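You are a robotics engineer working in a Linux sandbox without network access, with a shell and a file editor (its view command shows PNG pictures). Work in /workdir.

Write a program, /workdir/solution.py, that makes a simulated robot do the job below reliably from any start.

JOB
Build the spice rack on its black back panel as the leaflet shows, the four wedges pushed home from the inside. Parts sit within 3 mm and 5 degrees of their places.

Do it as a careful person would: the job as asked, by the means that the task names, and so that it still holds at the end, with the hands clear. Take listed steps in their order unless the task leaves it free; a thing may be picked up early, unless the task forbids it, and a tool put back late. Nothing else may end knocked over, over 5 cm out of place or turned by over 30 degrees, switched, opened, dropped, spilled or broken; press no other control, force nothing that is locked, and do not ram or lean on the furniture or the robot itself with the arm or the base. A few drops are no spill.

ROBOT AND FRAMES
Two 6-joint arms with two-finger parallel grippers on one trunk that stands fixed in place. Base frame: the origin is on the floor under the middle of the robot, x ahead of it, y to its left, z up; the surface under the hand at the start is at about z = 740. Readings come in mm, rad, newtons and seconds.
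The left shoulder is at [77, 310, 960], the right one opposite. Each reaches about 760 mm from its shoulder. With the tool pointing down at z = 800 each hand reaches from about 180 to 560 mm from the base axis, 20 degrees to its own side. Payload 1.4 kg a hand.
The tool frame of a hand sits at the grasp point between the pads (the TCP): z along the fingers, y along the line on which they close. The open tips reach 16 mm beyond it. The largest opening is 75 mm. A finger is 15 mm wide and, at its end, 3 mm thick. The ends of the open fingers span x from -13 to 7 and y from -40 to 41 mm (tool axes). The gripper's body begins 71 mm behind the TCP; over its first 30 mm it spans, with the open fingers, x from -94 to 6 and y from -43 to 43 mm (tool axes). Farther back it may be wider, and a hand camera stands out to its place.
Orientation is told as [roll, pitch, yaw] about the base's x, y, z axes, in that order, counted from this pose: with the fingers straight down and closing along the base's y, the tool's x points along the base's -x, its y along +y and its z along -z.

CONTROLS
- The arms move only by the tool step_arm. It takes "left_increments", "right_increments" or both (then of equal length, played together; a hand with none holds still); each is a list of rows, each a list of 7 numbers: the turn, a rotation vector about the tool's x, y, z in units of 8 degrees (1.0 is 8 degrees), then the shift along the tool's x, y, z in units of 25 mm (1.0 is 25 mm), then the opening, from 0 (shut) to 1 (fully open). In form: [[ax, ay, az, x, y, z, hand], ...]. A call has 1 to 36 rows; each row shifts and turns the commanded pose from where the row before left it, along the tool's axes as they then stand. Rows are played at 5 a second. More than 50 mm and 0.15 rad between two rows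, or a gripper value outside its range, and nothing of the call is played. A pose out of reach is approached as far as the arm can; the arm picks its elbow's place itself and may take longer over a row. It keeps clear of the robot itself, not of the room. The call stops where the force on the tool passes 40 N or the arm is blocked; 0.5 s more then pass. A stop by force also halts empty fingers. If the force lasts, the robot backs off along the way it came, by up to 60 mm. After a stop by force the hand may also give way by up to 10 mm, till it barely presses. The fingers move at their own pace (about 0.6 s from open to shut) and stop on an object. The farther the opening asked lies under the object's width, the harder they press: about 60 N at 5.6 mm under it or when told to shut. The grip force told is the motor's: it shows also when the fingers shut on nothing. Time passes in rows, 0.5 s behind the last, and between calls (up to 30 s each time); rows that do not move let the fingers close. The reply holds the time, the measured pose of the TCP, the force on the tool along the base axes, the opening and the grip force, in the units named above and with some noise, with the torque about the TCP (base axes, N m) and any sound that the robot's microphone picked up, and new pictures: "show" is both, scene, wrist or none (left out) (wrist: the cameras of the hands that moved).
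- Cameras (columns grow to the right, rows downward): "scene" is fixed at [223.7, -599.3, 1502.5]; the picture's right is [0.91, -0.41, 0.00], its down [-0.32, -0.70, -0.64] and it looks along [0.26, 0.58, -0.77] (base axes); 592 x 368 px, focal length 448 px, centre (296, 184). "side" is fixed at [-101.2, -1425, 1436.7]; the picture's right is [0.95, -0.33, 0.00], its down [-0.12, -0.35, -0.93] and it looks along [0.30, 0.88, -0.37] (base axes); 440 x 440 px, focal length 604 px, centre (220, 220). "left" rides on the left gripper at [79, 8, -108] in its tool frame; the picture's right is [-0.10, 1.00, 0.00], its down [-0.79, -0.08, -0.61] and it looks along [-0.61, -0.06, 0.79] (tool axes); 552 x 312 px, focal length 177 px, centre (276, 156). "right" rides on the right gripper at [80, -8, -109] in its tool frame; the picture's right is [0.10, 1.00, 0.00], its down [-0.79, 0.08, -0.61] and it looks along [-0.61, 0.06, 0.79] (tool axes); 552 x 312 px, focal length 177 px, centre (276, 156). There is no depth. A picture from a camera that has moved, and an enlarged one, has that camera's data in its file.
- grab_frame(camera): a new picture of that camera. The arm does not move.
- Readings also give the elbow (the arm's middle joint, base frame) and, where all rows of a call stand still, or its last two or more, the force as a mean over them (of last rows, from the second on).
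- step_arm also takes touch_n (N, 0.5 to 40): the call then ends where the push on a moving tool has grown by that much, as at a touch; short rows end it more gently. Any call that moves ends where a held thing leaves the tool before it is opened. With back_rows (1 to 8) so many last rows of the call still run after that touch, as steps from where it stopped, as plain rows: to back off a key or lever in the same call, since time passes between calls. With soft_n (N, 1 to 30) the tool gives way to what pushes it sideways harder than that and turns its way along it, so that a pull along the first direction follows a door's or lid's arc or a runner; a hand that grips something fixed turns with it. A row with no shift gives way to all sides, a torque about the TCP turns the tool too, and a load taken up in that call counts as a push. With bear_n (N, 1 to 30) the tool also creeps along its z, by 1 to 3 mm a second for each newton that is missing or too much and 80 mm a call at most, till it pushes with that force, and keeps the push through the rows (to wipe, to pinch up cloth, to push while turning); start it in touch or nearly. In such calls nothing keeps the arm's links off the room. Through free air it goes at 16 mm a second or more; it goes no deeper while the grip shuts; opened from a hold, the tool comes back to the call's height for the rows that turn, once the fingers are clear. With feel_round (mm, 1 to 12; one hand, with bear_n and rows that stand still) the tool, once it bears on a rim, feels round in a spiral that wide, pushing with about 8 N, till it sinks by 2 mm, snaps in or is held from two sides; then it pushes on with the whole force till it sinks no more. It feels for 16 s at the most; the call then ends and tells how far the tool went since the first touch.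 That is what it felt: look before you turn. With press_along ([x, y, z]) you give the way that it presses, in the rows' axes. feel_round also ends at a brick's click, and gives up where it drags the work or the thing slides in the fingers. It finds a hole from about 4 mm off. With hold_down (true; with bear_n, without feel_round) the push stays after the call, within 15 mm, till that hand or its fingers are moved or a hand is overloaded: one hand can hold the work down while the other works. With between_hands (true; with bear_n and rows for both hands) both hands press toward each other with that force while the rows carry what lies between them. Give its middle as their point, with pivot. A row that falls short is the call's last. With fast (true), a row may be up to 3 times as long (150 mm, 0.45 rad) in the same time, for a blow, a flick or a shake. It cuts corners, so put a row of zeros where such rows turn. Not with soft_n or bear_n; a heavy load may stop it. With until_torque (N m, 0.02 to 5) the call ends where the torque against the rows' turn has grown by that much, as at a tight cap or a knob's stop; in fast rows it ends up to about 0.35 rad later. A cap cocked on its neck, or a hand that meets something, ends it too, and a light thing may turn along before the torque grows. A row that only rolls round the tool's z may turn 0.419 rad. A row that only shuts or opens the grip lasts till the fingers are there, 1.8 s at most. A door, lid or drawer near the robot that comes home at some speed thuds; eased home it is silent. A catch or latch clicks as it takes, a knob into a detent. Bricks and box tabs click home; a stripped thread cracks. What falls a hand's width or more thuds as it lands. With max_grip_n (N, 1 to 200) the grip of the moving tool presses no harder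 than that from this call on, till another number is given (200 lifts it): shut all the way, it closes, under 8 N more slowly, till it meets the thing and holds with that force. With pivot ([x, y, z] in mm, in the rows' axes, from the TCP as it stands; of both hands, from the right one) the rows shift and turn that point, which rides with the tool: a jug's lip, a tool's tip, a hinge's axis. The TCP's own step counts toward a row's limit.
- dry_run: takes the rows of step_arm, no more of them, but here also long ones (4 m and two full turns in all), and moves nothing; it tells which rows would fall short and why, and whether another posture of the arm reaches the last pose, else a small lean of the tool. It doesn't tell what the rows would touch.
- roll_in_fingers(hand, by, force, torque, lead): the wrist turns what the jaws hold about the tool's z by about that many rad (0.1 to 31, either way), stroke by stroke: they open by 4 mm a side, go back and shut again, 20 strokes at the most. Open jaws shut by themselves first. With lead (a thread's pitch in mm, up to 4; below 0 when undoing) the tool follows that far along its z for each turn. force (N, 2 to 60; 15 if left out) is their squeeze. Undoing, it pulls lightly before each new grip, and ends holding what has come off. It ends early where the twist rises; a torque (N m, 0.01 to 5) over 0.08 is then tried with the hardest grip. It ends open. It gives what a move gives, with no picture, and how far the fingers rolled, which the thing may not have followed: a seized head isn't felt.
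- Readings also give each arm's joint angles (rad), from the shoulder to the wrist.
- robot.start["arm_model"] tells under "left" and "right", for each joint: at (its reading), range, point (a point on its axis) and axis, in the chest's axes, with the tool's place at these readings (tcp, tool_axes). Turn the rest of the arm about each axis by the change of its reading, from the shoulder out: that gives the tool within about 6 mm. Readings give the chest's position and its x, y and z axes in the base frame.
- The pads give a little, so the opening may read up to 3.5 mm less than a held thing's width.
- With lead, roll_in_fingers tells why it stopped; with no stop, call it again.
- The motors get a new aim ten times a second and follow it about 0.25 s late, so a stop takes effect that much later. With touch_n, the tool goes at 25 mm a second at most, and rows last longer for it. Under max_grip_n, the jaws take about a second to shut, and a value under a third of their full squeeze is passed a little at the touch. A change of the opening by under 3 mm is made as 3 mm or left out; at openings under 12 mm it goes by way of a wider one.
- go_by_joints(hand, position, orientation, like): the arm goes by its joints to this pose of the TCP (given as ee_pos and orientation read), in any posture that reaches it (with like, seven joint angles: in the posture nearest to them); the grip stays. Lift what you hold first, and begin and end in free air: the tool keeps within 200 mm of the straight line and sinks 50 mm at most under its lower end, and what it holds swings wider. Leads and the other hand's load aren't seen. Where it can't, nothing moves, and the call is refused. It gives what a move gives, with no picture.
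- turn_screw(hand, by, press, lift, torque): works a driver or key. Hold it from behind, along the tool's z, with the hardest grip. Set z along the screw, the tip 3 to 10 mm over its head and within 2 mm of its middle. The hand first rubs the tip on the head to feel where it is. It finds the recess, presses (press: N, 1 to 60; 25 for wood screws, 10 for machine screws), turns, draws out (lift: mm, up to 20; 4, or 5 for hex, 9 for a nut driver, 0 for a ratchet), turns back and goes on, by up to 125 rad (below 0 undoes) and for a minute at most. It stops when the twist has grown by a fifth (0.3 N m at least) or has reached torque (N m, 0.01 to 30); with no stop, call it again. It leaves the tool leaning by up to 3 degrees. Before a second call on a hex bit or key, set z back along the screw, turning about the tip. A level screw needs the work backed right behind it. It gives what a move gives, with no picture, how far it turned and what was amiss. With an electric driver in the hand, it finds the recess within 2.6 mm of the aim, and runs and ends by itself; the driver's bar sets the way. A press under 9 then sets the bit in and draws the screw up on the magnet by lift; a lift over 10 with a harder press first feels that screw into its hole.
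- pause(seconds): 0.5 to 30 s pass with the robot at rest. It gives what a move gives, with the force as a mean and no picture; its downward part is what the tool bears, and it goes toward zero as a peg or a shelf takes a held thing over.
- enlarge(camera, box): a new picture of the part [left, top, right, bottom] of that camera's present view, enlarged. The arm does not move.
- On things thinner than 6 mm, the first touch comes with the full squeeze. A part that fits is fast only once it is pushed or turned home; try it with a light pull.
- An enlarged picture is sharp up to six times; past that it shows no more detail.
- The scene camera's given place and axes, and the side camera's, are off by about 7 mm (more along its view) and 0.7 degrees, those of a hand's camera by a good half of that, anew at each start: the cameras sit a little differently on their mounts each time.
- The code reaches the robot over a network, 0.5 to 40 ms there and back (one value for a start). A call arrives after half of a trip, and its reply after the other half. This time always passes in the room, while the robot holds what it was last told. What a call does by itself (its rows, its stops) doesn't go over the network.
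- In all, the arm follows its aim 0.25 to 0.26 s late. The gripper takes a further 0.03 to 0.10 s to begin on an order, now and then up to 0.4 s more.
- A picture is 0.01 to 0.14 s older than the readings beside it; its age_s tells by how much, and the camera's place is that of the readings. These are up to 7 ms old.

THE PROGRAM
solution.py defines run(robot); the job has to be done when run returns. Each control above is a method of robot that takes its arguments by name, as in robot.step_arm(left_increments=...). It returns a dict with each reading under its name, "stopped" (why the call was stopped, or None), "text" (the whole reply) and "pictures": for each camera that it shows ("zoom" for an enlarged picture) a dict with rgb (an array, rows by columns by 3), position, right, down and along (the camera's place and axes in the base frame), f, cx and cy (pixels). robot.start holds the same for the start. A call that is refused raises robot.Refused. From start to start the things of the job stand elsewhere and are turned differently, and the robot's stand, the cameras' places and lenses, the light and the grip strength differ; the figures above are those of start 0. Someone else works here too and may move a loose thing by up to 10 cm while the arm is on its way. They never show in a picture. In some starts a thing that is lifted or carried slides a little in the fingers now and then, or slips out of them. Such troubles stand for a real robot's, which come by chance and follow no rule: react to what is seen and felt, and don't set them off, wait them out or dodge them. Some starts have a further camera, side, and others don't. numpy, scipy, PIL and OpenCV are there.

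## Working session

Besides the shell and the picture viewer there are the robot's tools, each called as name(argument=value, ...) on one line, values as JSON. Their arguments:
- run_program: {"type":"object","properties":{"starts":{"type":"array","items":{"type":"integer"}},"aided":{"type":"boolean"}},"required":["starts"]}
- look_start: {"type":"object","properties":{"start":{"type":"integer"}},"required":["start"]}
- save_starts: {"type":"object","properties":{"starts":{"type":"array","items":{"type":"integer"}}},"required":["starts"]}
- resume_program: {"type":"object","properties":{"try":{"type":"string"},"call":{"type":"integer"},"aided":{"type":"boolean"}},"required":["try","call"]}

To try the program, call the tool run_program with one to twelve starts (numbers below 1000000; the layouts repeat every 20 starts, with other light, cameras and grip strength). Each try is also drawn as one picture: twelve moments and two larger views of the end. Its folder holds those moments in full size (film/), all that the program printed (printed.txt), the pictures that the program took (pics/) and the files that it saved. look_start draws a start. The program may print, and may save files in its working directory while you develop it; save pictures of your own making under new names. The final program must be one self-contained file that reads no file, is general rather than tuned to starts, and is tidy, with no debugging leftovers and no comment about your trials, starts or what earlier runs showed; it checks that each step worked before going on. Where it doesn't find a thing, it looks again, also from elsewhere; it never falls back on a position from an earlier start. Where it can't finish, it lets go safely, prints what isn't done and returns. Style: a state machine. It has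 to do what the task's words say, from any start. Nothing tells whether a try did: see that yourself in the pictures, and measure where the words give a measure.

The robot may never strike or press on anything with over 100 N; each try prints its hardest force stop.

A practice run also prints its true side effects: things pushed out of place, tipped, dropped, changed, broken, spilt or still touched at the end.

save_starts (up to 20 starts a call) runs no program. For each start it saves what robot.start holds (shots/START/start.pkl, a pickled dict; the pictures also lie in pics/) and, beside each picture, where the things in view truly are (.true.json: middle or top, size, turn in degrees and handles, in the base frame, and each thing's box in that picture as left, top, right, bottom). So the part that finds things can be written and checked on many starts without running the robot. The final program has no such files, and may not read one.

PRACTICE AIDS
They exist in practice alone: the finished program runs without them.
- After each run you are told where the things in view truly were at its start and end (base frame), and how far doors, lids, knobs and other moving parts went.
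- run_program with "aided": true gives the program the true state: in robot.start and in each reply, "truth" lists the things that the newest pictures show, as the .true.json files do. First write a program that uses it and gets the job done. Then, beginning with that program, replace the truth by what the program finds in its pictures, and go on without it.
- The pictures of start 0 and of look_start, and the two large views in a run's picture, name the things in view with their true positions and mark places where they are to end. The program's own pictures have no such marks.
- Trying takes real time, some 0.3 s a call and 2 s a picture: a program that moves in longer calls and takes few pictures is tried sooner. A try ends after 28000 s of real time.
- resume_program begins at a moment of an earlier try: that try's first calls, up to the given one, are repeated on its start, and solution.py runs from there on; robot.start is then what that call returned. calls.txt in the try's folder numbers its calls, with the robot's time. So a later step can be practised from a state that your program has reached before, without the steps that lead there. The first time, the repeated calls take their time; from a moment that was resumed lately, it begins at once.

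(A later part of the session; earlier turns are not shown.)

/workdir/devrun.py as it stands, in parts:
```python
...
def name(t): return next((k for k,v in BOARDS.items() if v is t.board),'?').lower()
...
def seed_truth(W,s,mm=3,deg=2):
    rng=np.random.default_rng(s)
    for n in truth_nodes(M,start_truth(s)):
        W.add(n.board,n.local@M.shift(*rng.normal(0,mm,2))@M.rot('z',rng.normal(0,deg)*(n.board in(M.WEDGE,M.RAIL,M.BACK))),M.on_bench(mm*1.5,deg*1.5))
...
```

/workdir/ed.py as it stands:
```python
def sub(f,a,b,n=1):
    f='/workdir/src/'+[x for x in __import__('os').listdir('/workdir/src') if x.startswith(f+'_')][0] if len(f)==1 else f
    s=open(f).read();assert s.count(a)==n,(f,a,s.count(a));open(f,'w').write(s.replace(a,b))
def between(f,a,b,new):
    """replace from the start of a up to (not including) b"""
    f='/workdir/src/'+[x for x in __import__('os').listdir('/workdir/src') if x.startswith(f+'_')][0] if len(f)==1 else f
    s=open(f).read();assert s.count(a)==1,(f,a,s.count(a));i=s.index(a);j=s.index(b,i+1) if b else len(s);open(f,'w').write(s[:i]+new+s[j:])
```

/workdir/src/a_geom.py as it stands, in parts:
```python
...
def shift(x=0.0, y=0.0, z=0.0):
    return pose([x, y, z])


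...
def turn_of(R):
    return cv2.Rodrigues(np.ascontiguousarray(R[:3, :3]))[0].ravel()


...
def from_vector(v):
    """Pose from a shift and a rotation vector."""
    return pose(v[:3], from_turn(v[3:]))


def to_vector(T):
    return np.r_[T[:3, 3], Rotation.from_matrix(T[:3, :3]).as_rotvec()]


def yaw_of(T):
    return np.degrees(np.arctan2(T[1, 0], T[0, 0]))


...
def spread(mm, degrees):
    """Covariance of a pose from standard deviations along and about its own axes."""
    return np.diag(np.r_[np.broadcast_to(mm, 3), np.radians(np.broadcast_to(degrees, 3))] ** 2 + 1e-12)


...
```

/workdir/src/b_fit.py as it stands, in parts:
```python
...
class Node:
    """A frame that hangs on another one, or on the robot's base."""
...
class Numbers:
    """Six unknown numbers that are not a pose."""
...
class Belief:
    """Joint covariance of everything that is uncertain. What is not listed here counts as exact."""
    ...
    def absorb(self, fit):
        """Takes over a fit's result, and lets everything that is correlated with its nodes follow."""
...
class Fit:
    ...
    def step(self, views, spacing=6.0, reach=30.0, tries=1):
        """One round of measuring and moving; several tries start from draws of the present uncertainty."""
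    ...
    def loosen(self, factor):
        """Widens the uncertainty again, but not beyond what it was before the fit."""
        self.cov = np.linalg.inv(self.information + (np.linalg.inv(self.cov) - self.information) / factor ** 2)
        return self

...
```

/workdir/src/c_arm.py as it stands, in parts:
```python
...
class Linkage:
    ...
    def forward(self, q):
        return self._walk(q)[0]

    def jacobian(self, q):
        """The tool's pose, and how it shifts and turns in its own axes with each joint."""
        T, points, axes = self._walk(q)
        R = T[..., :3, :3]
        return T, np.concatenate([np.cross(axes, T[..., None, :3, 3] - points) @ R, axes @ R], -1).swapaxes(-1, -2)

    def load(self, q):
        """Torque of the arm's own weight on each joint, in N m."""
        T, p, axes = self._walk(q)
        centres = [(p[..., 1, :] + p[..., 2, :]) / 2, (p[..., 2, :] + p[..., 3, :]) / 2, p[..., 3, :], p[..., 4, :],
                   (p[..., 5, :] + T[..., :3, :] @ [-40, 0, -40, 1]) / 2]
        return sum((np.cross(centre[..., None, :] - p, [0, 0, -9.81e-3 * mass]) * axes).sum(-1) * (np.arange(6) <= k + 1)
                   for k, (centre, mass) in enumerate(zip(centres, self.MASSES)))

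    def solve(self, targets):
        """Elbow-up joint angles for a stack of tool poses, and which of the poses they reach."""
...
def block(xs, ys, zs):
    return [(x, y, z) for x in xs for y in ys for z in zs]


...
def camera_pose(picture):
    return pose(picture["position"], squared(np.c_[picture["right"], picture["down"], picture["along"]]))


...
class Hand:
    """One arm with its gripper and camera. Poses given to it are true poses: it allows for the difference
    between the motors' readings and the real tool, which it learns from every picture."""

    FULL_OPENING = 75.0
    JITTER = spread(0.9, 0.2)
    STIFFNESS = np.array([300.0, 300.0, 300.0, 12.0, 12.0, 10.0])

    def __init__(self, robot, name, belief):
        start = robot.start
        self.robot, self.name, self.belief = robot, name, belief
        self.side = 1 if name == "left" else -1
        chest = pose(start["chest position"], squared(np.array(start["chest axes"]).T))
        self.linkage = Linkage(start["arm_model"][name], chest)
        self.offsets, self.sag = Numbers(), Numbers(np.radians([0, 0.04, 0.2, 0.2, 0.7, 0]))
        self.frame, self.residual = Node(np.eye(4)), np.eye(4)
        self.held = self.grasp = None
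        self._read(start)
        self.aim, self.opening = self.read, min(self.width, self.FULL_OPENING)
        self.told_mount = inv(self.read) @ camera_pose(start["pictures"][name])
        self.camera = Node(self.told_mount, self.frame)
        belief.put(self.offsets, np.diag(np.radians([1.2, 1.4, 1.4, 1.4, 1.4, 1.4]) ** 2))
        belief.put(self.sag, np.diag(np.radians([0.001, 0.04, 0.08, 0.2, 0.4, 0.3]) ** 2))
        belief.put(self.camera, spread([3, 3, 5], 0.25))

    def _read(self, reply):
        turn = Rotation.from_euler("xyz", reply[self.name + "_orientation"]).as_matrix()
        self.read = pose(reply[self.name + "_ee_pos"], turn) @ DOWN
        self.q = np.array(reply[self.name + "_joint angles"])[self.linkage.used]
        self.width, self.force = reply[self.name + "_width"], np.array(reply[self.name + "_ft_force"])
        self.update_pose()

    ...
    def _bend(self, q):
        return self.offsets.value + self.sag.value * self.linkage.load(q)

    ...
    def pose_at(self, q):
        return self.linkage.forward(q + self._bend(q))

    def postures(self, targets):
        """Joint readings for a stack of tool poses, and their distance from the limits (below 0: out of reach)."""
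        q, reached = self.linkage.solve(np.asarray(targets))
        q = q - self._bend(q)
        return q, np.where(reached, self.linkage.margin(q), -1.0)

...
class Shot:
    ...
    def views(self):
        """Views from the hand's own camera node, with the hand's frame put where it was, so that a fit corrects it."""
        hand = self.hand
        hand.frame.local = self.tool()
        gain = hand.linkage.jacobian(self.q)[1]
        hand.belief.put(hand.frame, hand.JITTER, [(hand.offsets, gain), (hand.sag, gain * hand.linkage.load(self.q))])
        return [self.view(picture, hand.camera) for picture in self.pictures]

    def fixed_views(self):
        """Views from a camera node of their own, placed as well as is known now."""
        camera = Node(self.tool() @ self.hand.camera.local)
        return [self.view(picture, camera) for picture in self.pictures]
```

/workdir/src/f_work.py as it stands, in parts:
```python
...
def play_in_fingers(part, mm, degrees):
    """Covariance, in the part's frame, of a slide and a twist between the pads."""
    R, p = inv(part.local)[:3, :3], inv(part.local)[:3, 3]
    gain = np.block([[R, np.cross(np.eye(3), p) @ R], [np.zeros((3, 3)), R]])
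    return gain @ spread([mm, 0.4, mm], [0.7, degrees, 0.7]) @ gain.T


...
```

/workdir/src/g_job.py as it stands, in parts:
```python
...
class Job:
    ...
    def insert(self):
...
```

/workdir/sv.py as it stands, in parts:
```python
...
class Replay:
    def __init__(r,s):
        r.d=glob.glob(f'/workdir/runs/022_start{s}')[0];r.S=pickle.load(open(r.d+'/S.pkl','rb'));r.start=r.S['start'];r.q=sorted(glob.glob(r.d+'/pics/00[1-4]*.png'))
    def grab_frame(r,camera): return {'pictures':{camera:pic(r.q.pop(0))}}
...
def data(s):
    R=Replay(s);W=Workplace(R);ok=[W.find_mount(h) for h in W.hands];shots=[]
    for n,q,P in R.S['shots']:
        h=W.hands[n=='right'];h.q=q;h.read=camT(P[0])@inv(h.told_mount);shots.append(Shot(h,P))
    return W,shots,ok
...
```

```bash
cd /workdir && cat > /tmp/b.py <<'E'
import sys;sys.path.insert(0,'/workdir')
from sv import *
OUT={}
for s in (21,22,24,25,30,38):
  W,shots,ok=data(s)
  seed_truth(W,s,0,0)
  parts=list(W.things)
  for h,ks in zip(W.hands,((0,1,4,6,3,2,5),(7,8,11,13,10,9,12))):
    mount=h.camera.local.copy();D=[]
    for k in ks:
      v=shots[k].views()[:1];fit=Fit(W.belief,parts,W.things,v);fit.step(v[:1],8,40,200).loosen(8).step(v[:1],6,10).loosen(2).step(v,8,6);W.belief.absorb(fit)
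    out=[]
    for k in ks:
      v=shots[k].fixed_views();B=Belief();B.put(v[0].camera,spread(7,1));fit=Fit(B,parts,W.things,v);fit.step(v[:1],8,30,200).loosen(8).step(v[:1],6,10).loosen(4).step(v,8,8).loosen(4).step(v,8,5)
      f=sum(fit.found[t]*fit.count[t] for t in parts)/sum(fit.count.values());out.append('%.2f'%f)
      D.append((shots[k].q,shots[k].read,v[0].camera.world,f))
    print(s,h.name,*out,shots[k].pictures[0]['f']);OUT[s,h.name]=(h.linkage,mount,D)
pickle.dump(OUT,open('/tmp/cal.pkl','wb'))
E
python3 /tmp/b.py; cat > /tmp/c.py <<'E'
import sys;sys.path.insert(0,'/workdir')
from sv import *
from scipy.optimize import least_squares
OUT=pickle.load(open('/tmp/cal.pkl','rb'))
r=np.radians
for (s,n),(L,mount,D) in OUT.items():
    print('==',s,n)
    for mode,(so,sb,sr,sm) in dict(now=(1.4,1e-3,1e-3,.5),wide=(6,1e-3,1e-3,.5),base=(1.4,8,1e-3,.5),baserot=(1.4,8,1,.5),mount=(1.4,1e-3,1e-3,15)).items():
        sd=np.r_[[sm]*3,r([.25]*3),r([so]*6),r([.001,.04,.08,.2,.4,.3]),[sb]*3,r([sr]*3)]
        def res(x,raw=False):
            x=x*sd;o=[]
            for q,read,cam,f in D:
                if f<.5: continue
                T=from_vector(x[18:])@read@inv(L.forward(q))@L.forward(q+x[6:12]+(r([0,.04,.2,.2,.7,0])+x[12:18])*L.load(q))@mount@from_vector(x[:6])
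                o.append(np.r_[T[:3,3]-cam[:3,3],np.degrees(turn_of(T[:3,:3]@cam[:3,:3].T))])
            o=np.array(o)
            return o if raw else np.r_[(o/[1,1,1,.2,.2,.2]).ravel(),x/sd]
        f=least_squares(res,np.zeros(24));x=f.x*sd
        print('  %-8s%5.0f'%(mode,2*f.cost),np.sqrt((res(f.x,True)**2).mean(0)).round(1),'mnt',x[:3].round(0),'off',np.degrees(x[6:12]).round(1),'base',x[18:21].round(0),np.degrees(x[21:]).round(1))
E
python3 /tmp/c.py
```

```text
21 left 0.62 0.59 0.57 0.59 0.72 0.66 0.82 176.7
21 right 0.74 0.53 0.74 0.72 0.65 0.53 0.67 176.7
22 left 0.66 0.58 0.64 0.75 0.78 0.71 0.79 176.7
22 right 0.73 0.60 0.75 0.81 0.71 0.63 0.65 176.7
24 left 0.66 0.58 0.62 0.68 0.73 0.68 0.77 176.7
24 right 0.72 0.65 0.72 0.78 0.68 0.63 0.71 176.7
25 left 0.68 0.60 0.64 0.67 0.69 0.65 0.87 176.7
25 right 0.71 0.64 0.72 0.66 0.70 0.61 0.73 176.7
30 left 0.61 0.48 0.57 0.66 0.48 0.69 0.67 176.7
30 right 0.63 0.64 0.82 0.78 0.68 0.52 0.66 176.7
38 left 0.68 0.55 0.55 0.69 0.68 0.65 0.68 176.7
38 right 0.71 0.61 0.67 0.72 0.65 0.58 0.68 176.7
== 21 left
  now        68 [1.7 1.7 1.  0.1 0.2 0.1] mnt [ 0. -0. -0.] off [ 0.3 -1.4  0.3 -1.9 -0.4 -1.4] base [-0. -0. -0.] [ 0. -0.  0.]
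  wide       64 [1.7 1.7 1.  0.1 0.2 0.1] mnt [ 0. -0. -0.] off [ 0.3 -1.4  0.4 -2.  -0.4 -1.5] base [-0. -0. -0.] [ 0. -0.  0.]
  base       37 [1.4 0.5 0.9 0.1 0.2 0.1] mnt [ 0.  0. -0.] off [-0.2 -0.3 -1.4 -0.9 -0.4 -2. ] base [-6. -2. -3.] [ 0. -0.  0.]
  baserot    33 [1.4 0.5 0.9 0.  0.1 0.1] mnt [ 0.  0. -0.] off [-0.3 -0.1 -1.3 -0.9 -0.6 -2.1] base [ 1.  0. -5.] [ 0.1 -0.4  0. ]
  mount      64 [1.5 1.7 1.  0.1 0.2 0.1] mnt [ 1.  1. -3.] off [ 0.3 -1.2  0.8 -2.5 -0.4 -1.3] base [-0. -0. -0.] [ 0. -0.  0.]
== 21 right
  now       108 [1.5 2.2 1.3 0.3 0.2 0.2] mnt [0. 1. 0.] off [ 0.   2.1 -2.6  2.2  0.6 -2. ] base [0. 0. 0.] [-0.  0.  0.]
  wide       97 [1.4 2.2 1.3 0.3 0.2 0.2] mnt [0. 1. 0.] off [ 0.   2.2 -3.   2.3  0.6 -2.1] base [0. 0. 0.] [-0.  0.  0.]
  base       44 [0.7 0.8 0.5 0.3 0.2 0.2] mnt [ 0. -0. -0.] off [ 0.2 -0.  -0.7  1.8  0.6 -1.9] base [ 9.  2. -1.] [-0. -0.  0.]
  baserot    35 [0.7 0.7 0.4 0.1 0.2 0.2] mnt [ 0. -0. -0.] off [-0.8  0.4 -0.6  1.8  0.3 -2. ] base [16. -1. -3.] [-0.1 -0.7  0.9]
  mount     103 [1.4 2.3 1.2 0.3 0.2 0.2] mnt [0. 2. 0.] off [ 0.   1.9 -2.4  2.1  0.6 -2.1] base [0. 0. 0.] [-0.  0.  0.]
== 22 left
  now       266 [2.6 4.  2.3 0.2 0.2 0.2] mnt [ 0. -1. -1.] off [-0.  -3.8  2.6 -4.7 -1.1  3.3] base [-0.  0. -0.] [ 0. -0.  0.]
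  wide      238 [2.6 4.1 2.3 0.1 0.2 0.2] mnt [ 1. -1. -1.] off [-0.  -4.   3.  -4.8 -1.1  3.4] base [-0.  0. -0.] [ 0. -0.  0.]
  base       46 [0.7 0.4 1.  0.2 0.1 0.2] mnt [0. 0. 0.] off [-0.9 -0.5 -2.2 -2.1 -1.2  2.6] base [-16.  -1.  -7.] [ 0. -0.  0.]
  baserot    30 [0.8 0.4 0.6 0.  0.1 0.2] mnt [0. 0. 0.] off [-0.6 -0.1 -2.1 -2.2 -1.6  2.5] base [  0.   3. -10.] [ 0.3 -0.8  0.4]
  mount     242 [2.4 4.  2.2 0.2 0.2 0.2] mnt [ 2. -1. -3.] off [ 0.  -3.4  2.7 -5.  -1.1  3.6] base [-0.  0. -0.] [ 0. -0.  0.]
== 22 right
  now        66 [1.7 0.7 0.8 0.3 0.2 0.2] mnt [-0.  1.  0.] off [ 0.8  0.6 -1.5  0.5  1.8 -0.8] base [ 0.  0. -0.] [-0.  0.  0.]
  wide       62 [1.7 0.7 0.8 0.3 0.2 0.2] mnt [0. 1. 0.] off [ 0.8  0.6 -1.7  0.5  1.8 -0.8] base [ 0.  0. -0.] [-0. -0.  0.]
  base       59 [1.5 0.7 0.6 0.3 0.2 0.2] mnt [-0.  1.  0.] off [ 0.5  0.1 -1.5  1.   1.8 -1.2] base [ 1.  3. -3.] [-0. -0.  0.]
  baserot    49 [1.6 0.7 0.7 0.1 0.2 0.2] mnt [-0.  1.  0.] off [-0.3  0.5 -1.4  1.   1.5 -1.2] base [10. -0. -5.] [-0.1 -0.7  0.7]
  mount      60 [1.5 0.9 0.7 0.2 0.2 0.2] mnt [-0.  3. -2.] off [ 0.8  0.5 -0.8 -0.1  1.8 -0.8] base [ 0.  0. -0.] [-0. -0.  0.]
== 24 left
  now        87 [1.2 1.8 1.1 0.3 0.2 0.1] mnt [0. 1. 1.] off [-0.9  1.4 -2.1  1.8 -1.9 -4.7] base [0. 0. 0.] [-0.  0. -0.]
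  wide       69 [1.1 1.8 1.1 0.3 0.2 0.1] mnt [0. 1. 1.] off [-0.9  1.5 -2.4  1.8 -1.9 -4.8] base [0. 0. 0.] [-0.  0. -0.]
  base       36 [0.4 0.7 0.6 0.2 0.1 0.1] mnt [0. 0. 0.] off [-0.3 -0.3 -0.3  1.  -1.9 -4.1] base [8. 2. 1.] [ 0. -0. -0.]
  baserot    31 [0.3 0.6 0.5 0.1 0.1 0.1] mnt [0. 0. 0.] off [-0.9  0.  -0.2  1.1 -2.  -4.1] base [14.  2. -0.] [-0.  -0.5 -0.6]
  mount      75 [1.  1.8 0.9 0.2 0.2 0.1] mnt [1. 0. 3.] off [-0.8  1.1 -2.4  2.2 -1.9 -4.5] base [0. 0. 0.] [-0.  0. -0.]
== 24 right
  now       481 [3.1 6.1 2.5 0.2 0.3 0.2] mnt [-0. -2. -2.] off [ 1.6 -5.4  3.4 -6.6  0.6 -0.4] base [-0.  0. -0.] [-0. -0. -0.]
  wide      437 [3.  6.2 2.5 0.2 0.3 0.2] mnt [-0. -1. -2.] off [ 1.6 -5.7  3.9 -6.8  0.6 -0.4] base [-0.  0. -0.] [-0. -0. -0.]
  base       47 [0.7 0.5 0.3 0.2 0.1 0.2] mnt [-1.  0.  0.] off [ 0.  -0.7 -2.5 -3.9  0.4 -2. ] base [-23.   4.  -7.] [-0. -0. -0.]
  baserot    34 [0.7 0.4 0.4 0.1 0.1 0.2] mnt [-1.  0.  0.] off [ 0.3 -0.2 -2.5 -3.8  0.2 -2.1] base [-7.  4. -8.] [ 0.  -0.8 -0.4]
  mount     428 [2.5 6.1 2.1 0.2 0.3 0.2] mnt [-2.  1. -8.] off [ 1.7 -4.7  4.1 -7.9  0.6 -0.1] base [-0.  0. -0.] [-0. -0. -0.]
== 25 left
  now       218 [2.3 3.2 2.1 0.3 0.2 0.2] mnt [1. 2. 1.] off [-1.4  3.1 -3.7  4.6 -0.9  0.2] base [0. 0. 0.] [-0.  0. -0.]
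  wide      194 [2.3 3.3 2.1 0.3 0.2 0.2] mnt [1. 1. 1.] off [-1.4  3.2 -4.2  4.7 -0.9  0.2] base [0. 0. 0.] [-0.  0. -0.]
  base       47 [0.7 0.5 1.2 0.2 0.2 0.2] mnt [0. 0. 0.] off [-0.3  0.2  0.1  2.8 -1.   1.3] base [14.  4.  4.] [ 0. -0. -0.]
  baserot    38 [0.7 0.5 1.  0.1 0.1 0.1] mnt [0. 0. 0.] off [-1.1  0.4  0.1  2.7 -1.4  1.2] base [19. 11.  2.] [ 0.3 -0.4 -0.8]
  mount     180 [1.8 3.4 1.8 0.3 0.2 0.2] mnt [2. 3. 3.] off [-1.3  2.7 -3.7  4.8 -0.9  0.5] base [0. 0. 0.] [-0.  0. -0.]
== 25 right
  now       158 [1.3 2.5 1.5 0.3 0.2 0.3] mnt [-0.  1.  1.] off [-0.8  3.3 -3.6  3.8 -1.1 -1.1] base [ 0. -0.  0.] [-0.  0.  0.]
  wide      136 [1.2 2.6 1.5 0.3 0.2 0.3] mnt [-0.  1.  1.] off [-0.8  3.5 -4.1  3.9 -1.1 -1.2] base [ 0. -0.  0.] [-0.  0.  0.]
  base       74 [0.9 1.2 1.  0.3 0.2 0.3] mnt [-0.  1.  0.] off [-0.2  1.  -1.4  3.2 -1.1 -0.5] base [11. -1. -1.] [-0. -0.  0.]
  baserot    59 [0.9 1.1 0.5 0.2 0.2 0.3] mnt [-0.  1.  0.] off [-1.1  1.3 -1.3  3.1 -1.7 -0.6] base [ 18. -10.  -4.] [-0.4 -0.6  0.8]
  mount     134 [1.4 2.6 1.2 0.3 0.2 0.3] mnt [-0.  4. -0.] off [-0.8  3.  -2.9  3.3 -1.1 -1.1] base [ 0. -0.  0.] [0. 0. 0.]
== 30 left
  now        29 [1.  1.2 1.  0.1 0.1 0.2] mnt [ 0. -0. -0.] off [-0.4 -1.2  0.4 -1.3 -1.1  1.2] base [-0.  0. -0.] [-0. -0.  0.]
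  wide       26 [1.  1.2 0.9 0.1 0.1 0.2] mnt [ 0. -0. -0.] off [-0.4 -1.3  0.5 -1.4 -1.2  1.2] base [-0.  0. -0.] [-0. -0.  0.]
  base       19 [0.4 0.7 0.9 0.1 0.1 0.2] mnt [0. 0. 0.] off [-0.2 -0.4 -0.6 -1.  -1.1  1.4] base [-3.  2. -1.] [ 0. -0.  0.]
  baserot    18 [0.4 0.6 0.7 0.1 0.1 0.2] mnt [0. 0. 0.] off [-0.2 -0.4 -0.6 -1.  -1.3  1.4] base [ 1.  5. -2.] [ 0.2 -0.2  0.1]
  mount      26 [0.8 1.2 1.  0.1 0.1 0.2] mnt [ 1. -1. -0.] off [-0.3 -1.1  0.3 -1.3 -1.1  1.5] base [-0.  0. -0.] [-0. -0.  0.]
== 30 right
  now        20 [0.5 0.7 0.5 0.2 0.1 0.1] mnt [-0.  0. -0.] off [ 0.4 -0.6 -0.4 -0.6  0.7 -1.2] base [-0.  0. -0.] [-0. -0. -0.]
  wide       19 [0.5 0.7 0.5 0.2 0.1 0.1] mnt [-0.  0. -0.] off [ 0.4 -0.6 -0.4 -0.6  0.7 -1.2] base [-0.  0. -0.] [-0. -0. -0.]
  base       18 [0.4 0.5 0.5 0.2 0.1 0.1] mnt [-0.  0.  0.] off [ 0.3 -0.3 -0.8 -0.3  0.7 -1.3] base [-2.  1. -1.] [-0. -0.  0.]
  baserot    12 [0.4 0.4 0.3 0.1 0.1 0.1] mnt [-0.  0.  0.] off [-0.1 -0.  -0.8 -0.4  0.4 -1.4] base [ 6. -3. -2.] [-0.2 -0.5  0.4]
  mount      19 [0.4 0.7 0.6 0.2 0.1 0.1] mnt [-1.  1. -1.] off [ 0.5 -0.5 -0.2 -0.9  0.7 -1. ] base [-0.  0. -0.] [-0. -0. -0.]
== 38 left
  now        28 [0.9 1.1 0.6 0.1 0.1 0.2] mnt [ 0. -0. -0.] off [ 0.2 -1.3  0.1 -1.5  0.5  1.2] base [-0.  0. -0.] [-0. -0.  0.]
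  wide       26 [0.9 1.1 0.6 0.1 0.1 0.2] mnt [ 0. -0. -0.] off [ 0.2 -1.3  0.2 -1.5  0.5  1.3] base [-0.  0. -0.] [-0. -0.  0.]
  base       16 [0.7 0.4 0.4 0.1 0.1 0.2] mnt [0. 0. 0.] off [ 0.1 -0.5 -0.9 -1.   0.5  1.2] base [-4.  1. -1.] [ 0. -0. -0.]
  baserot    15 [0.7 0.4 0.4 0.1 0.1 0.2] mnt [0. 0. 0.] off [ 0.  -0.3 -0.9 -1.   0.4  1.2] base [ 0.  0. -2.] [-0.  -0.2 -0.1]
  mount      28 [0.9 1.  0.6 0.1 0.1 0.2] mnt [ 0. -1.  0.] off [ 0.2 -1.3  0.  -1.4  0.5  1.3] base [-0.  0. -0.] [-0. -0.  0.]
== 38 right
  now        45 [0.8 1.1 0.6 0.3 0.1 0.2] mnt [-0.  0.  0.] off [-0.8 -0.9 -0.2 -0.6 -2.3 -1.4] base [-0. -0. -0.] [ 0. -0. -0.]
  wide       41 [0.8 1.1 0.6 0.3 0.1 0.2] mnt [-0.  0.  0.] off [-0.8 -0.9 -0.2 -0.6 -2.3 -1.4] base [-0. -0. -0.] [ 0. -0. -0.]
  base       38 [0.5 0.6 0.8 0.3 0.1 0.2] mnt [-0.  0.  0.] off [-0.7 -0.2 -0.5 -0.9 -2.3 -1.2] base [-2. -2.  2.] [-0. -0. -0.]
  baserot    23 [0.5 0.4 0.4 0.1 0.1 0.2] mnt [-0.  0.  0.] off [-1.1  0.3 -0.4 -0.9 -2.8 -1.3] base [11. -6. -0.] [-0.2 -0.8  0.3]
  mount      44 [0.8 1.1 0.6 0.3 0.1 0.2] mnt [-1. -0.  0.] off [-0.8 -0.9 -0.3 -0.5 -2.3 -1.2] base [-0. -0. -0.] [ 0. -0. -0.]
```

```bash
cd /workdir && cat > /tmp/c.py <<'E'
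import sys;sys.path.insert(0,'/workdir')
from sv import *
from scipy.optimize import least_squares
OUT=pickle.load(open('/tmp/cal.pkl','rb'))
r=np.radians;X=[]
for (s,n),(L,mount,D) in OUT.items():
        sd=np.r_[[.5]*3,r([.25]*3),r([2.5]*6),r([.001,.04,.08,.2,.4,.3]),[20]*3,r([.6]*3)]
        S=shift(*L.points[0])
        def tool(x,q): return S@from_vector(x[18:])@inv(S)@L.forward(q+x[6:12]+(r([0,.04,.2,.2,.7,0])+x[12:18])*L.load(q))
        def res(x,raw=False):
            x=x*sd;o=[]
            for q,read,cam,f in D:
                T=tool(x,q)@inv(L.forward(q))@read@mount@from_vector(x[:6])
                o.append(np.r_[T[:3,3]-cam[:3,3],np.degrees(turn_of(T[:3,:3]@cam[:3,:3].T))])
            o=np.array(o)
            return o if raw else np.r_[(o/[1,1,1,.2,.2,.2]).ravel(),x/sd]
        f=least_squares(res,np.zeros(24));x=f.x*sd
        side=1 if n=='left' else -1
        qs=L.solve(np.array([shift(x_,side*y,z)@DOWN for x_,y,z in((300,250,990),(400,150,850),(450,0,800),(400,300,780))]))[0]
        print(s,n[0],'%3.0f'%(2*f.cost),'off',np.degrees(x[6:12]).round(1),'sag',np.degrees(x[13:17]).round(2),'base',x[18:21].round(0),np.degrees(x[21:]).round(1),'tcp',*[(tool(x,q)-L.forward(q))[:3,3].round(0) for q in qs])
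        X.append(np.r_[np.degrees(x[6:12]),x[18:21],np.degrees(x[21:])])
X=np.array(X);print(X.mean(0),X.std(0))
E
python3 /tmp/c.py
```

```text
21 l  31 off [-0.3 -0.2 -1.7 -0.6 -0.6 -2.1] sag [-0.02 -0.   -0.09  0.09] base [-5. -2. -5.] [ 0.2 -0.4  0. ] tcp [-1. -2. -1.] [ 1. -2. -1.] [ 0. -2. -2.] [ 4. -0. -1.]
21 r  26 off [ 0.1  0.3 -1.1  2.5  0.3 -2.1] sag [-0.01  0.    0.06 -0.02] base [11.  2. -5.] [-0.1 -0.9  0. ] tcp [-0. -2. -1.] [ 1. -4. -2.] [ 2. -7. -4.] [ 2.  0. -1.]
22 l  23 off [-0.9 -0.1 -2.5 -2.  -1.7  2.5] sag [-0.01 -0.01 -0.02  0.01] base [-14.   0.  -9.] [ 0.3 -0.7  0.1] tcp [-1. -5. -2.] [ 2. -6. -2.] [ 0. -6. -2.] [ 6. -0. -2.]
22 r  44 off [ 0.4  0.4 -2.1  1.7  1.5 -1.3] sag [-0.02 -0.01  0.01  0.1 ] base [ 3.  3. -7.] [-0.1 -0.8  0. ] tcp [-0. -1. -1.] [ 2. -1. -1.] [ 1. -2. -3.] [ 4. -0. -0.]
24 l  19 off [-0.4  0.  -0.5  1.5 -2.1 -4.3] sag [-0.01  0.01  0.2   0.05] base [10.  1. -2.] [-0.  -0.7  0. ] tcp [-1.  2. -1.] [-0.  5.  0.] [ 2.  8. -1.] [1. 1. 1.]
24 r  25 off [-0.  -0.2 -2.7 -4.   0.2 -2.1] sag [ 0.   -0.    0.    0.06] base [-23.   4.  -7.] [-0.  -0.6 -0. ] tcp [-1.  5. -0.] [ 2. 10. -1.] [-3. 14. -2.] [ 7.  1. -1.]
25 l  25 off [-0.3  0.4 -0.2  3.2 -1.6  1.2] sag [-0.    0.01 -0.04  0.21] base [17.  5.  1.] [ 0.4 -0.7  0. ] tcp [-1.  3.  1.] [-2.  9. -0.] [ 1. 14. -4.] [-2.  2.  2.]
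25 r  44 off [-0.3  1.3 -2.3  4.2 -1.8 -0.7] sag [-0.04 -0.    0.11 -0.08] base [13. -2. -6.] [-0.5 -0.9 -0. ] tcp [-1. -0.  0.] [ 1. -5. -2.] [  0. -11.  -5.] [ 3. -0. -1.]
30 l  23 off [-0.2 -0.2 -0.7 -1.  -1.4  1.6] sag [-0.02  0.01  0.24  0.18] base [-2.  4. -0.] [ 0.2 -0.3  0. ] tcp [-1. -1. -1.] [-1. -0. -1.] [-1. -0. -1.] [1. 0. 0.]
30 r  11 off [ 0.2 -0.  -1.  -0.2  0.3 -1.4] sag [-0.01  0.    0.1   0.07] base [-0.  0. -2.] [-0.2 -0.5  0. ] tcp [-1. -1. -1.] [-0. -1. -2.] [-1. -1. -4.] [ 1. -1. -0.]
38 l  14 off [ 0.1 -0.3 -1.  -1.   0.4  1.2] sag [-0.01  0.    0.15  0.07] base [-3.  1. -1.] [-0.  -0.2 -0. ] tcp [-0.  0. -1.] [ 0. -1. -1.] [-0. -2. -2.] [ 2.  0. -0.]
38 r  17 off [-0.7  0.4 -0.4 -1.  -2.9 -1.3] sag [-0.01  0.01  0.1   0.04] base [-0. -2.  2.] [-0.3 -1.  -0. ] tcp [-1.  2.  0.] [-1. -1.  0.] [-0. -3. -2.] [ 0. -0.  1.]
[-0.2   0.14 -1.34  0.28 -0.79 -0.73  0.55  1.12 -3.45  0.   -0.65  0.01] [ 0.35  0.43  0.83  2.26  1.25  1.9  11.04  2.42  3.31  0.24  0.25  0.02]
```

```bash
cd /workdir
python3 - <<'E'
from ed import *
sub('a','''def yaw_of(T):''','''def adjoint(T):
    """Carries a small shift and turn from the frame at pose T into the frame that T is given in."""
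    R = T[:3, :3]
    return np.block([[R, np.cross(np.eye(3), T[:3, 3]) @ R], [np.zeros((3, 3)), R]])


def yaw_of(T):''')
sub('f','''    R, p = inv(part.local)[:3, :3], inv(part.local)[:3, 3]
    gain = np.block([[R, np.cross(np.eye(3), p) @ R], [np.zeros((3, 3)), R]])
''','''    gain = adjoint(inv(part.local))
''')
between('c','''        self.offsets, self.sag = Numbers()''','''    def _read(self, reply):''','''        self._expect_errors()
        self.frame, self.residual = Node(np.eye(4)), np.eye(4)
        self.held = self.grasp = None
        self._read(start)
        self.aim, self.opening = self.read, min(self.width, self.FULL_OPENING)
        self.told_mount = inv(self.read) @ camera_pose(start["pictures"][name])
        self.camera = Node(self.told_mount, self.frame)
        belief.put(self.camera, spread([3, 3, 5], 0.25))

    def _expect_errors(self):
        """Joint offsets, sag under the arm's weight and a shift of its base, which cancel in the home posture."""
        self.offsets, self.sag = Numbers(np.radians([0, 0, -1, 0, 0, 0])), Numbers(np.radians([0, 0.04, 0.2, 0.28, 0.75, 0]))
        self.belief.put(self.offsets, np.diag(np.radians([0.6, 0.6, 1.1, 2.4, 1.7, 2.2]) ** 2))
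        self.belief.put(self.sag, np.diag(np.radians([0.001, 0.03, 0.05, 0.15, 0.3, 0.3]) ** 2))
        self.home = shift(300, self.side * 310, 990) @ DOWN
        q = self.linkage.solve(self.home[None])[0][0]
        gain = -self.linkage.jacobian(q)[1] * np.c_[[1, 1, 1, 0, 0, 0]]
        self.base = Node(self.home @ from_vector(gain @ self._bend(q)) @ rot("y", -0.6))
        self.belief.put(self.base, spread(2.5, 0.35), [(self.offsets, gain), (self.sag, gain * self.linkage.load(q))])

''')
sub('c','''        return self.linkage.forward(q + self._bend(q))
''','''        return self.base.local @ inv(self.home) @ self.linkage.forward(q + self._bend(q))
''')
sub('c','''self.linkage.solve(np.asarray(targets))''','''self.linkage.solve(self.home @ inv(self.base.local) @ np.asarray(targets))''')
sub('c','''        hand.belief.put(hand.frame, hand.JITTER, [(hand.offsets, gain), (hand.sag, gain * hand.linkage.load(self.q))])
''','''        hand.belief.put(hand.frame, hand.JITTER, [(hand.offsets, gain), (hand.sag, gain * hand.linkage.load(self.q)),
                                                  (hand.base, adjoint(inv(hand.pose) @ hand.base.local))])
''')
sub('c','JITTER = spread(0.9, 0.2)','JITTER = spread(0.8, 0.18)')
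E
cat > /tmp/b.py <<'E'
import sys;sys.path.insert(0,'/workdir')
from sv import *
for s in (21,22,24,25,30,38):
  W,shots,ok=data(s)
  seed_truth(W,s,0,0)
  parts=list(W.things)
  for h,ks in zip(W.hands,((0,1,4,6,3,2,5),(7,8,11,13,10,9,12))):
    out=[]
    for k in ks:
      v=shots[k].views()[:1];T0=h.frame.local.copy();fit=Fit(W.belief,parts,W.things,v);fit.step(v[:1],8,40,200).loosen(8).step(v[:1],6,10).loosen(2).step(v,8,6)
      f=sum(fit.found[t]*fit.count[t] for t in parts)/sum(fit.count.values())
      W.belief.absorb(fit)
      d=to_vector(inv(T0)@h.frame.local)
      out.append('%.2f %.1f/%.2f'%(f,np.linalg.norm(d[:3]),np.degrees(np.linalg.norm(d[3:]))))
    print(s,h.name[0],np.degrees(h.offsets.value).round(1),to_vector(inv(h.home)@h.base.local)[3:]*57,*out,sep='  ')
E
python3 /tmp/b.py
```

```text
21  l  [-0.1 -0.2 -0.9 -1.5 -0.7 -1.8]  [-0.13 -0.52 -0.02]  0.68 3.2/2.33  0.68 1.8/0.11  0.60 1.1/0.31  0.75 0.7/0.18  0.77 1.1/0.13  0.59 1.2/0.22  0.77 1.5/0.28
21  r  [ 0.2  0.1 -0.9  2.4  0.3 -2.1]  [-0.03 -0.93 -0.  ]  0.73 5.7/3.04  0.61 1.1/0.80  0.75 0.9/0.42  0.75 1.5/0.36  0.68 1.5/0.23  0.62 0.9/0.16  0.73 0.2/0.17
22  l  [-0.7 -0.2 -1.7 -2.8 -1.7  2.9]  [-0.23 -0.81 -0.13]  0.69 10.1/5.89  0.61 2.4/0.59  0.62 1.7/0.13  0.75 1.2/0.27  0.72 1.3/0.16  0.68 0.3/0.11  0.74 1.2/0.26
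22  r  [ 0.4  0.  -1.3  1.1  1.6 -1.1]  [ 0.02 -0.78 -0.14]  0.72 1.8/2.52  0.64 0.9/0.28  0.77 1.8/0.43  0.79 1.3/0.41  0.73 0.7/0.24  0.57 0.6/0.15  0.73 1.1/0.11
24  l  [-0.3 -0.  -0.9  1.9 -2.1 -4.3]  [ 0.07 -0.76 -0.17]  0.66 6.6/4.43  0.65 1.5/0.47  0.62 1.6/0.15  0.76 0.9/0.14  0.74 0.2/0.30  0.72 1.0/0.36  0.73 1.2/0.20
24  r  [-0.1 -0.1 -2.  -4.6  0.3 -1.8]  [-0.15 -0.64 -0.03]  0.78 15.2/6.22  0.72 1.1/0.42  0.79 1.3/0.34  0.69 0.8/0.41  0.74 1.7/0.11  0.63 0.8/0.09  0.75 0.6/0.19
25  l  [-0.2  0.2 -0.4  3.5 -1.6  1.5]  [-0.33 -0.67 -0.04]  0.65 11.5/4.84  0.62 1.5/0.37  0.59 1.8/0.22  0.77 0.7/0.35  0.70 1.3/0.23  0.69 0.9/0.30  0.75 1.1/0.16
25  r  [-0.2  0.3 -1.4  3.7 -1.7 -0.7]  [ 0.26 -0.66  0.06]  0.74 7.7/3.93  0.64 0.9/0.08  0.77 1.7/0.45  0.79 1.2/0.54  0.72 1.1/0.16  0.63 0.3/0.14  0.77 1.1/0.16
30  l  [-0.2  0.  -1.  -0.8 -1.5  1.6]  [-0.14 -0.37 -0.03]  0.65 3.2/2.54  0.52 1.6/0.41  0.62 1.3/0.40  0.70 1.6/0.23  0.58 1.0/0.21  0.67 1.5/0.31  0.63 0.8/0.30
30  r  [ 0.1  0.1 -1.  -0.3  0.3 -1.3]  [ 0.14 -0.66 -0.02]  0.68 1.5/1.58  0.63 1.0/0.39  0.77 0.8/0.26  0.78 1.3/0.37  0.76 0.4/0.12  0.54 1.2/0.14  0.73 0.9/0.09
38  l  [-0.  -0.3 -1.  -1.   0.3  1.2]  [-0.06 -0.38 -0.02]  0.64 2.4/1.61  0.61 1.3/0.48  0.59 1.2/0.25  0.73 1.0/0.44  0.72 0.4/0.21  0.71 0.8/0.27  0.74 1.3/0.27
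38  r  [-0.6  0.3 -0.6 -0.7 -2.8 -1.2]  [ 0.22 -0.81  0.18]  0.71 2.6/2.55  0.66 1.3/0.20  0.73 2.0/0.29  0.75 0.9/0.57  0.72 0.7/0.31  0.67 2.3/0.16  0.72 1.4/0.16
```

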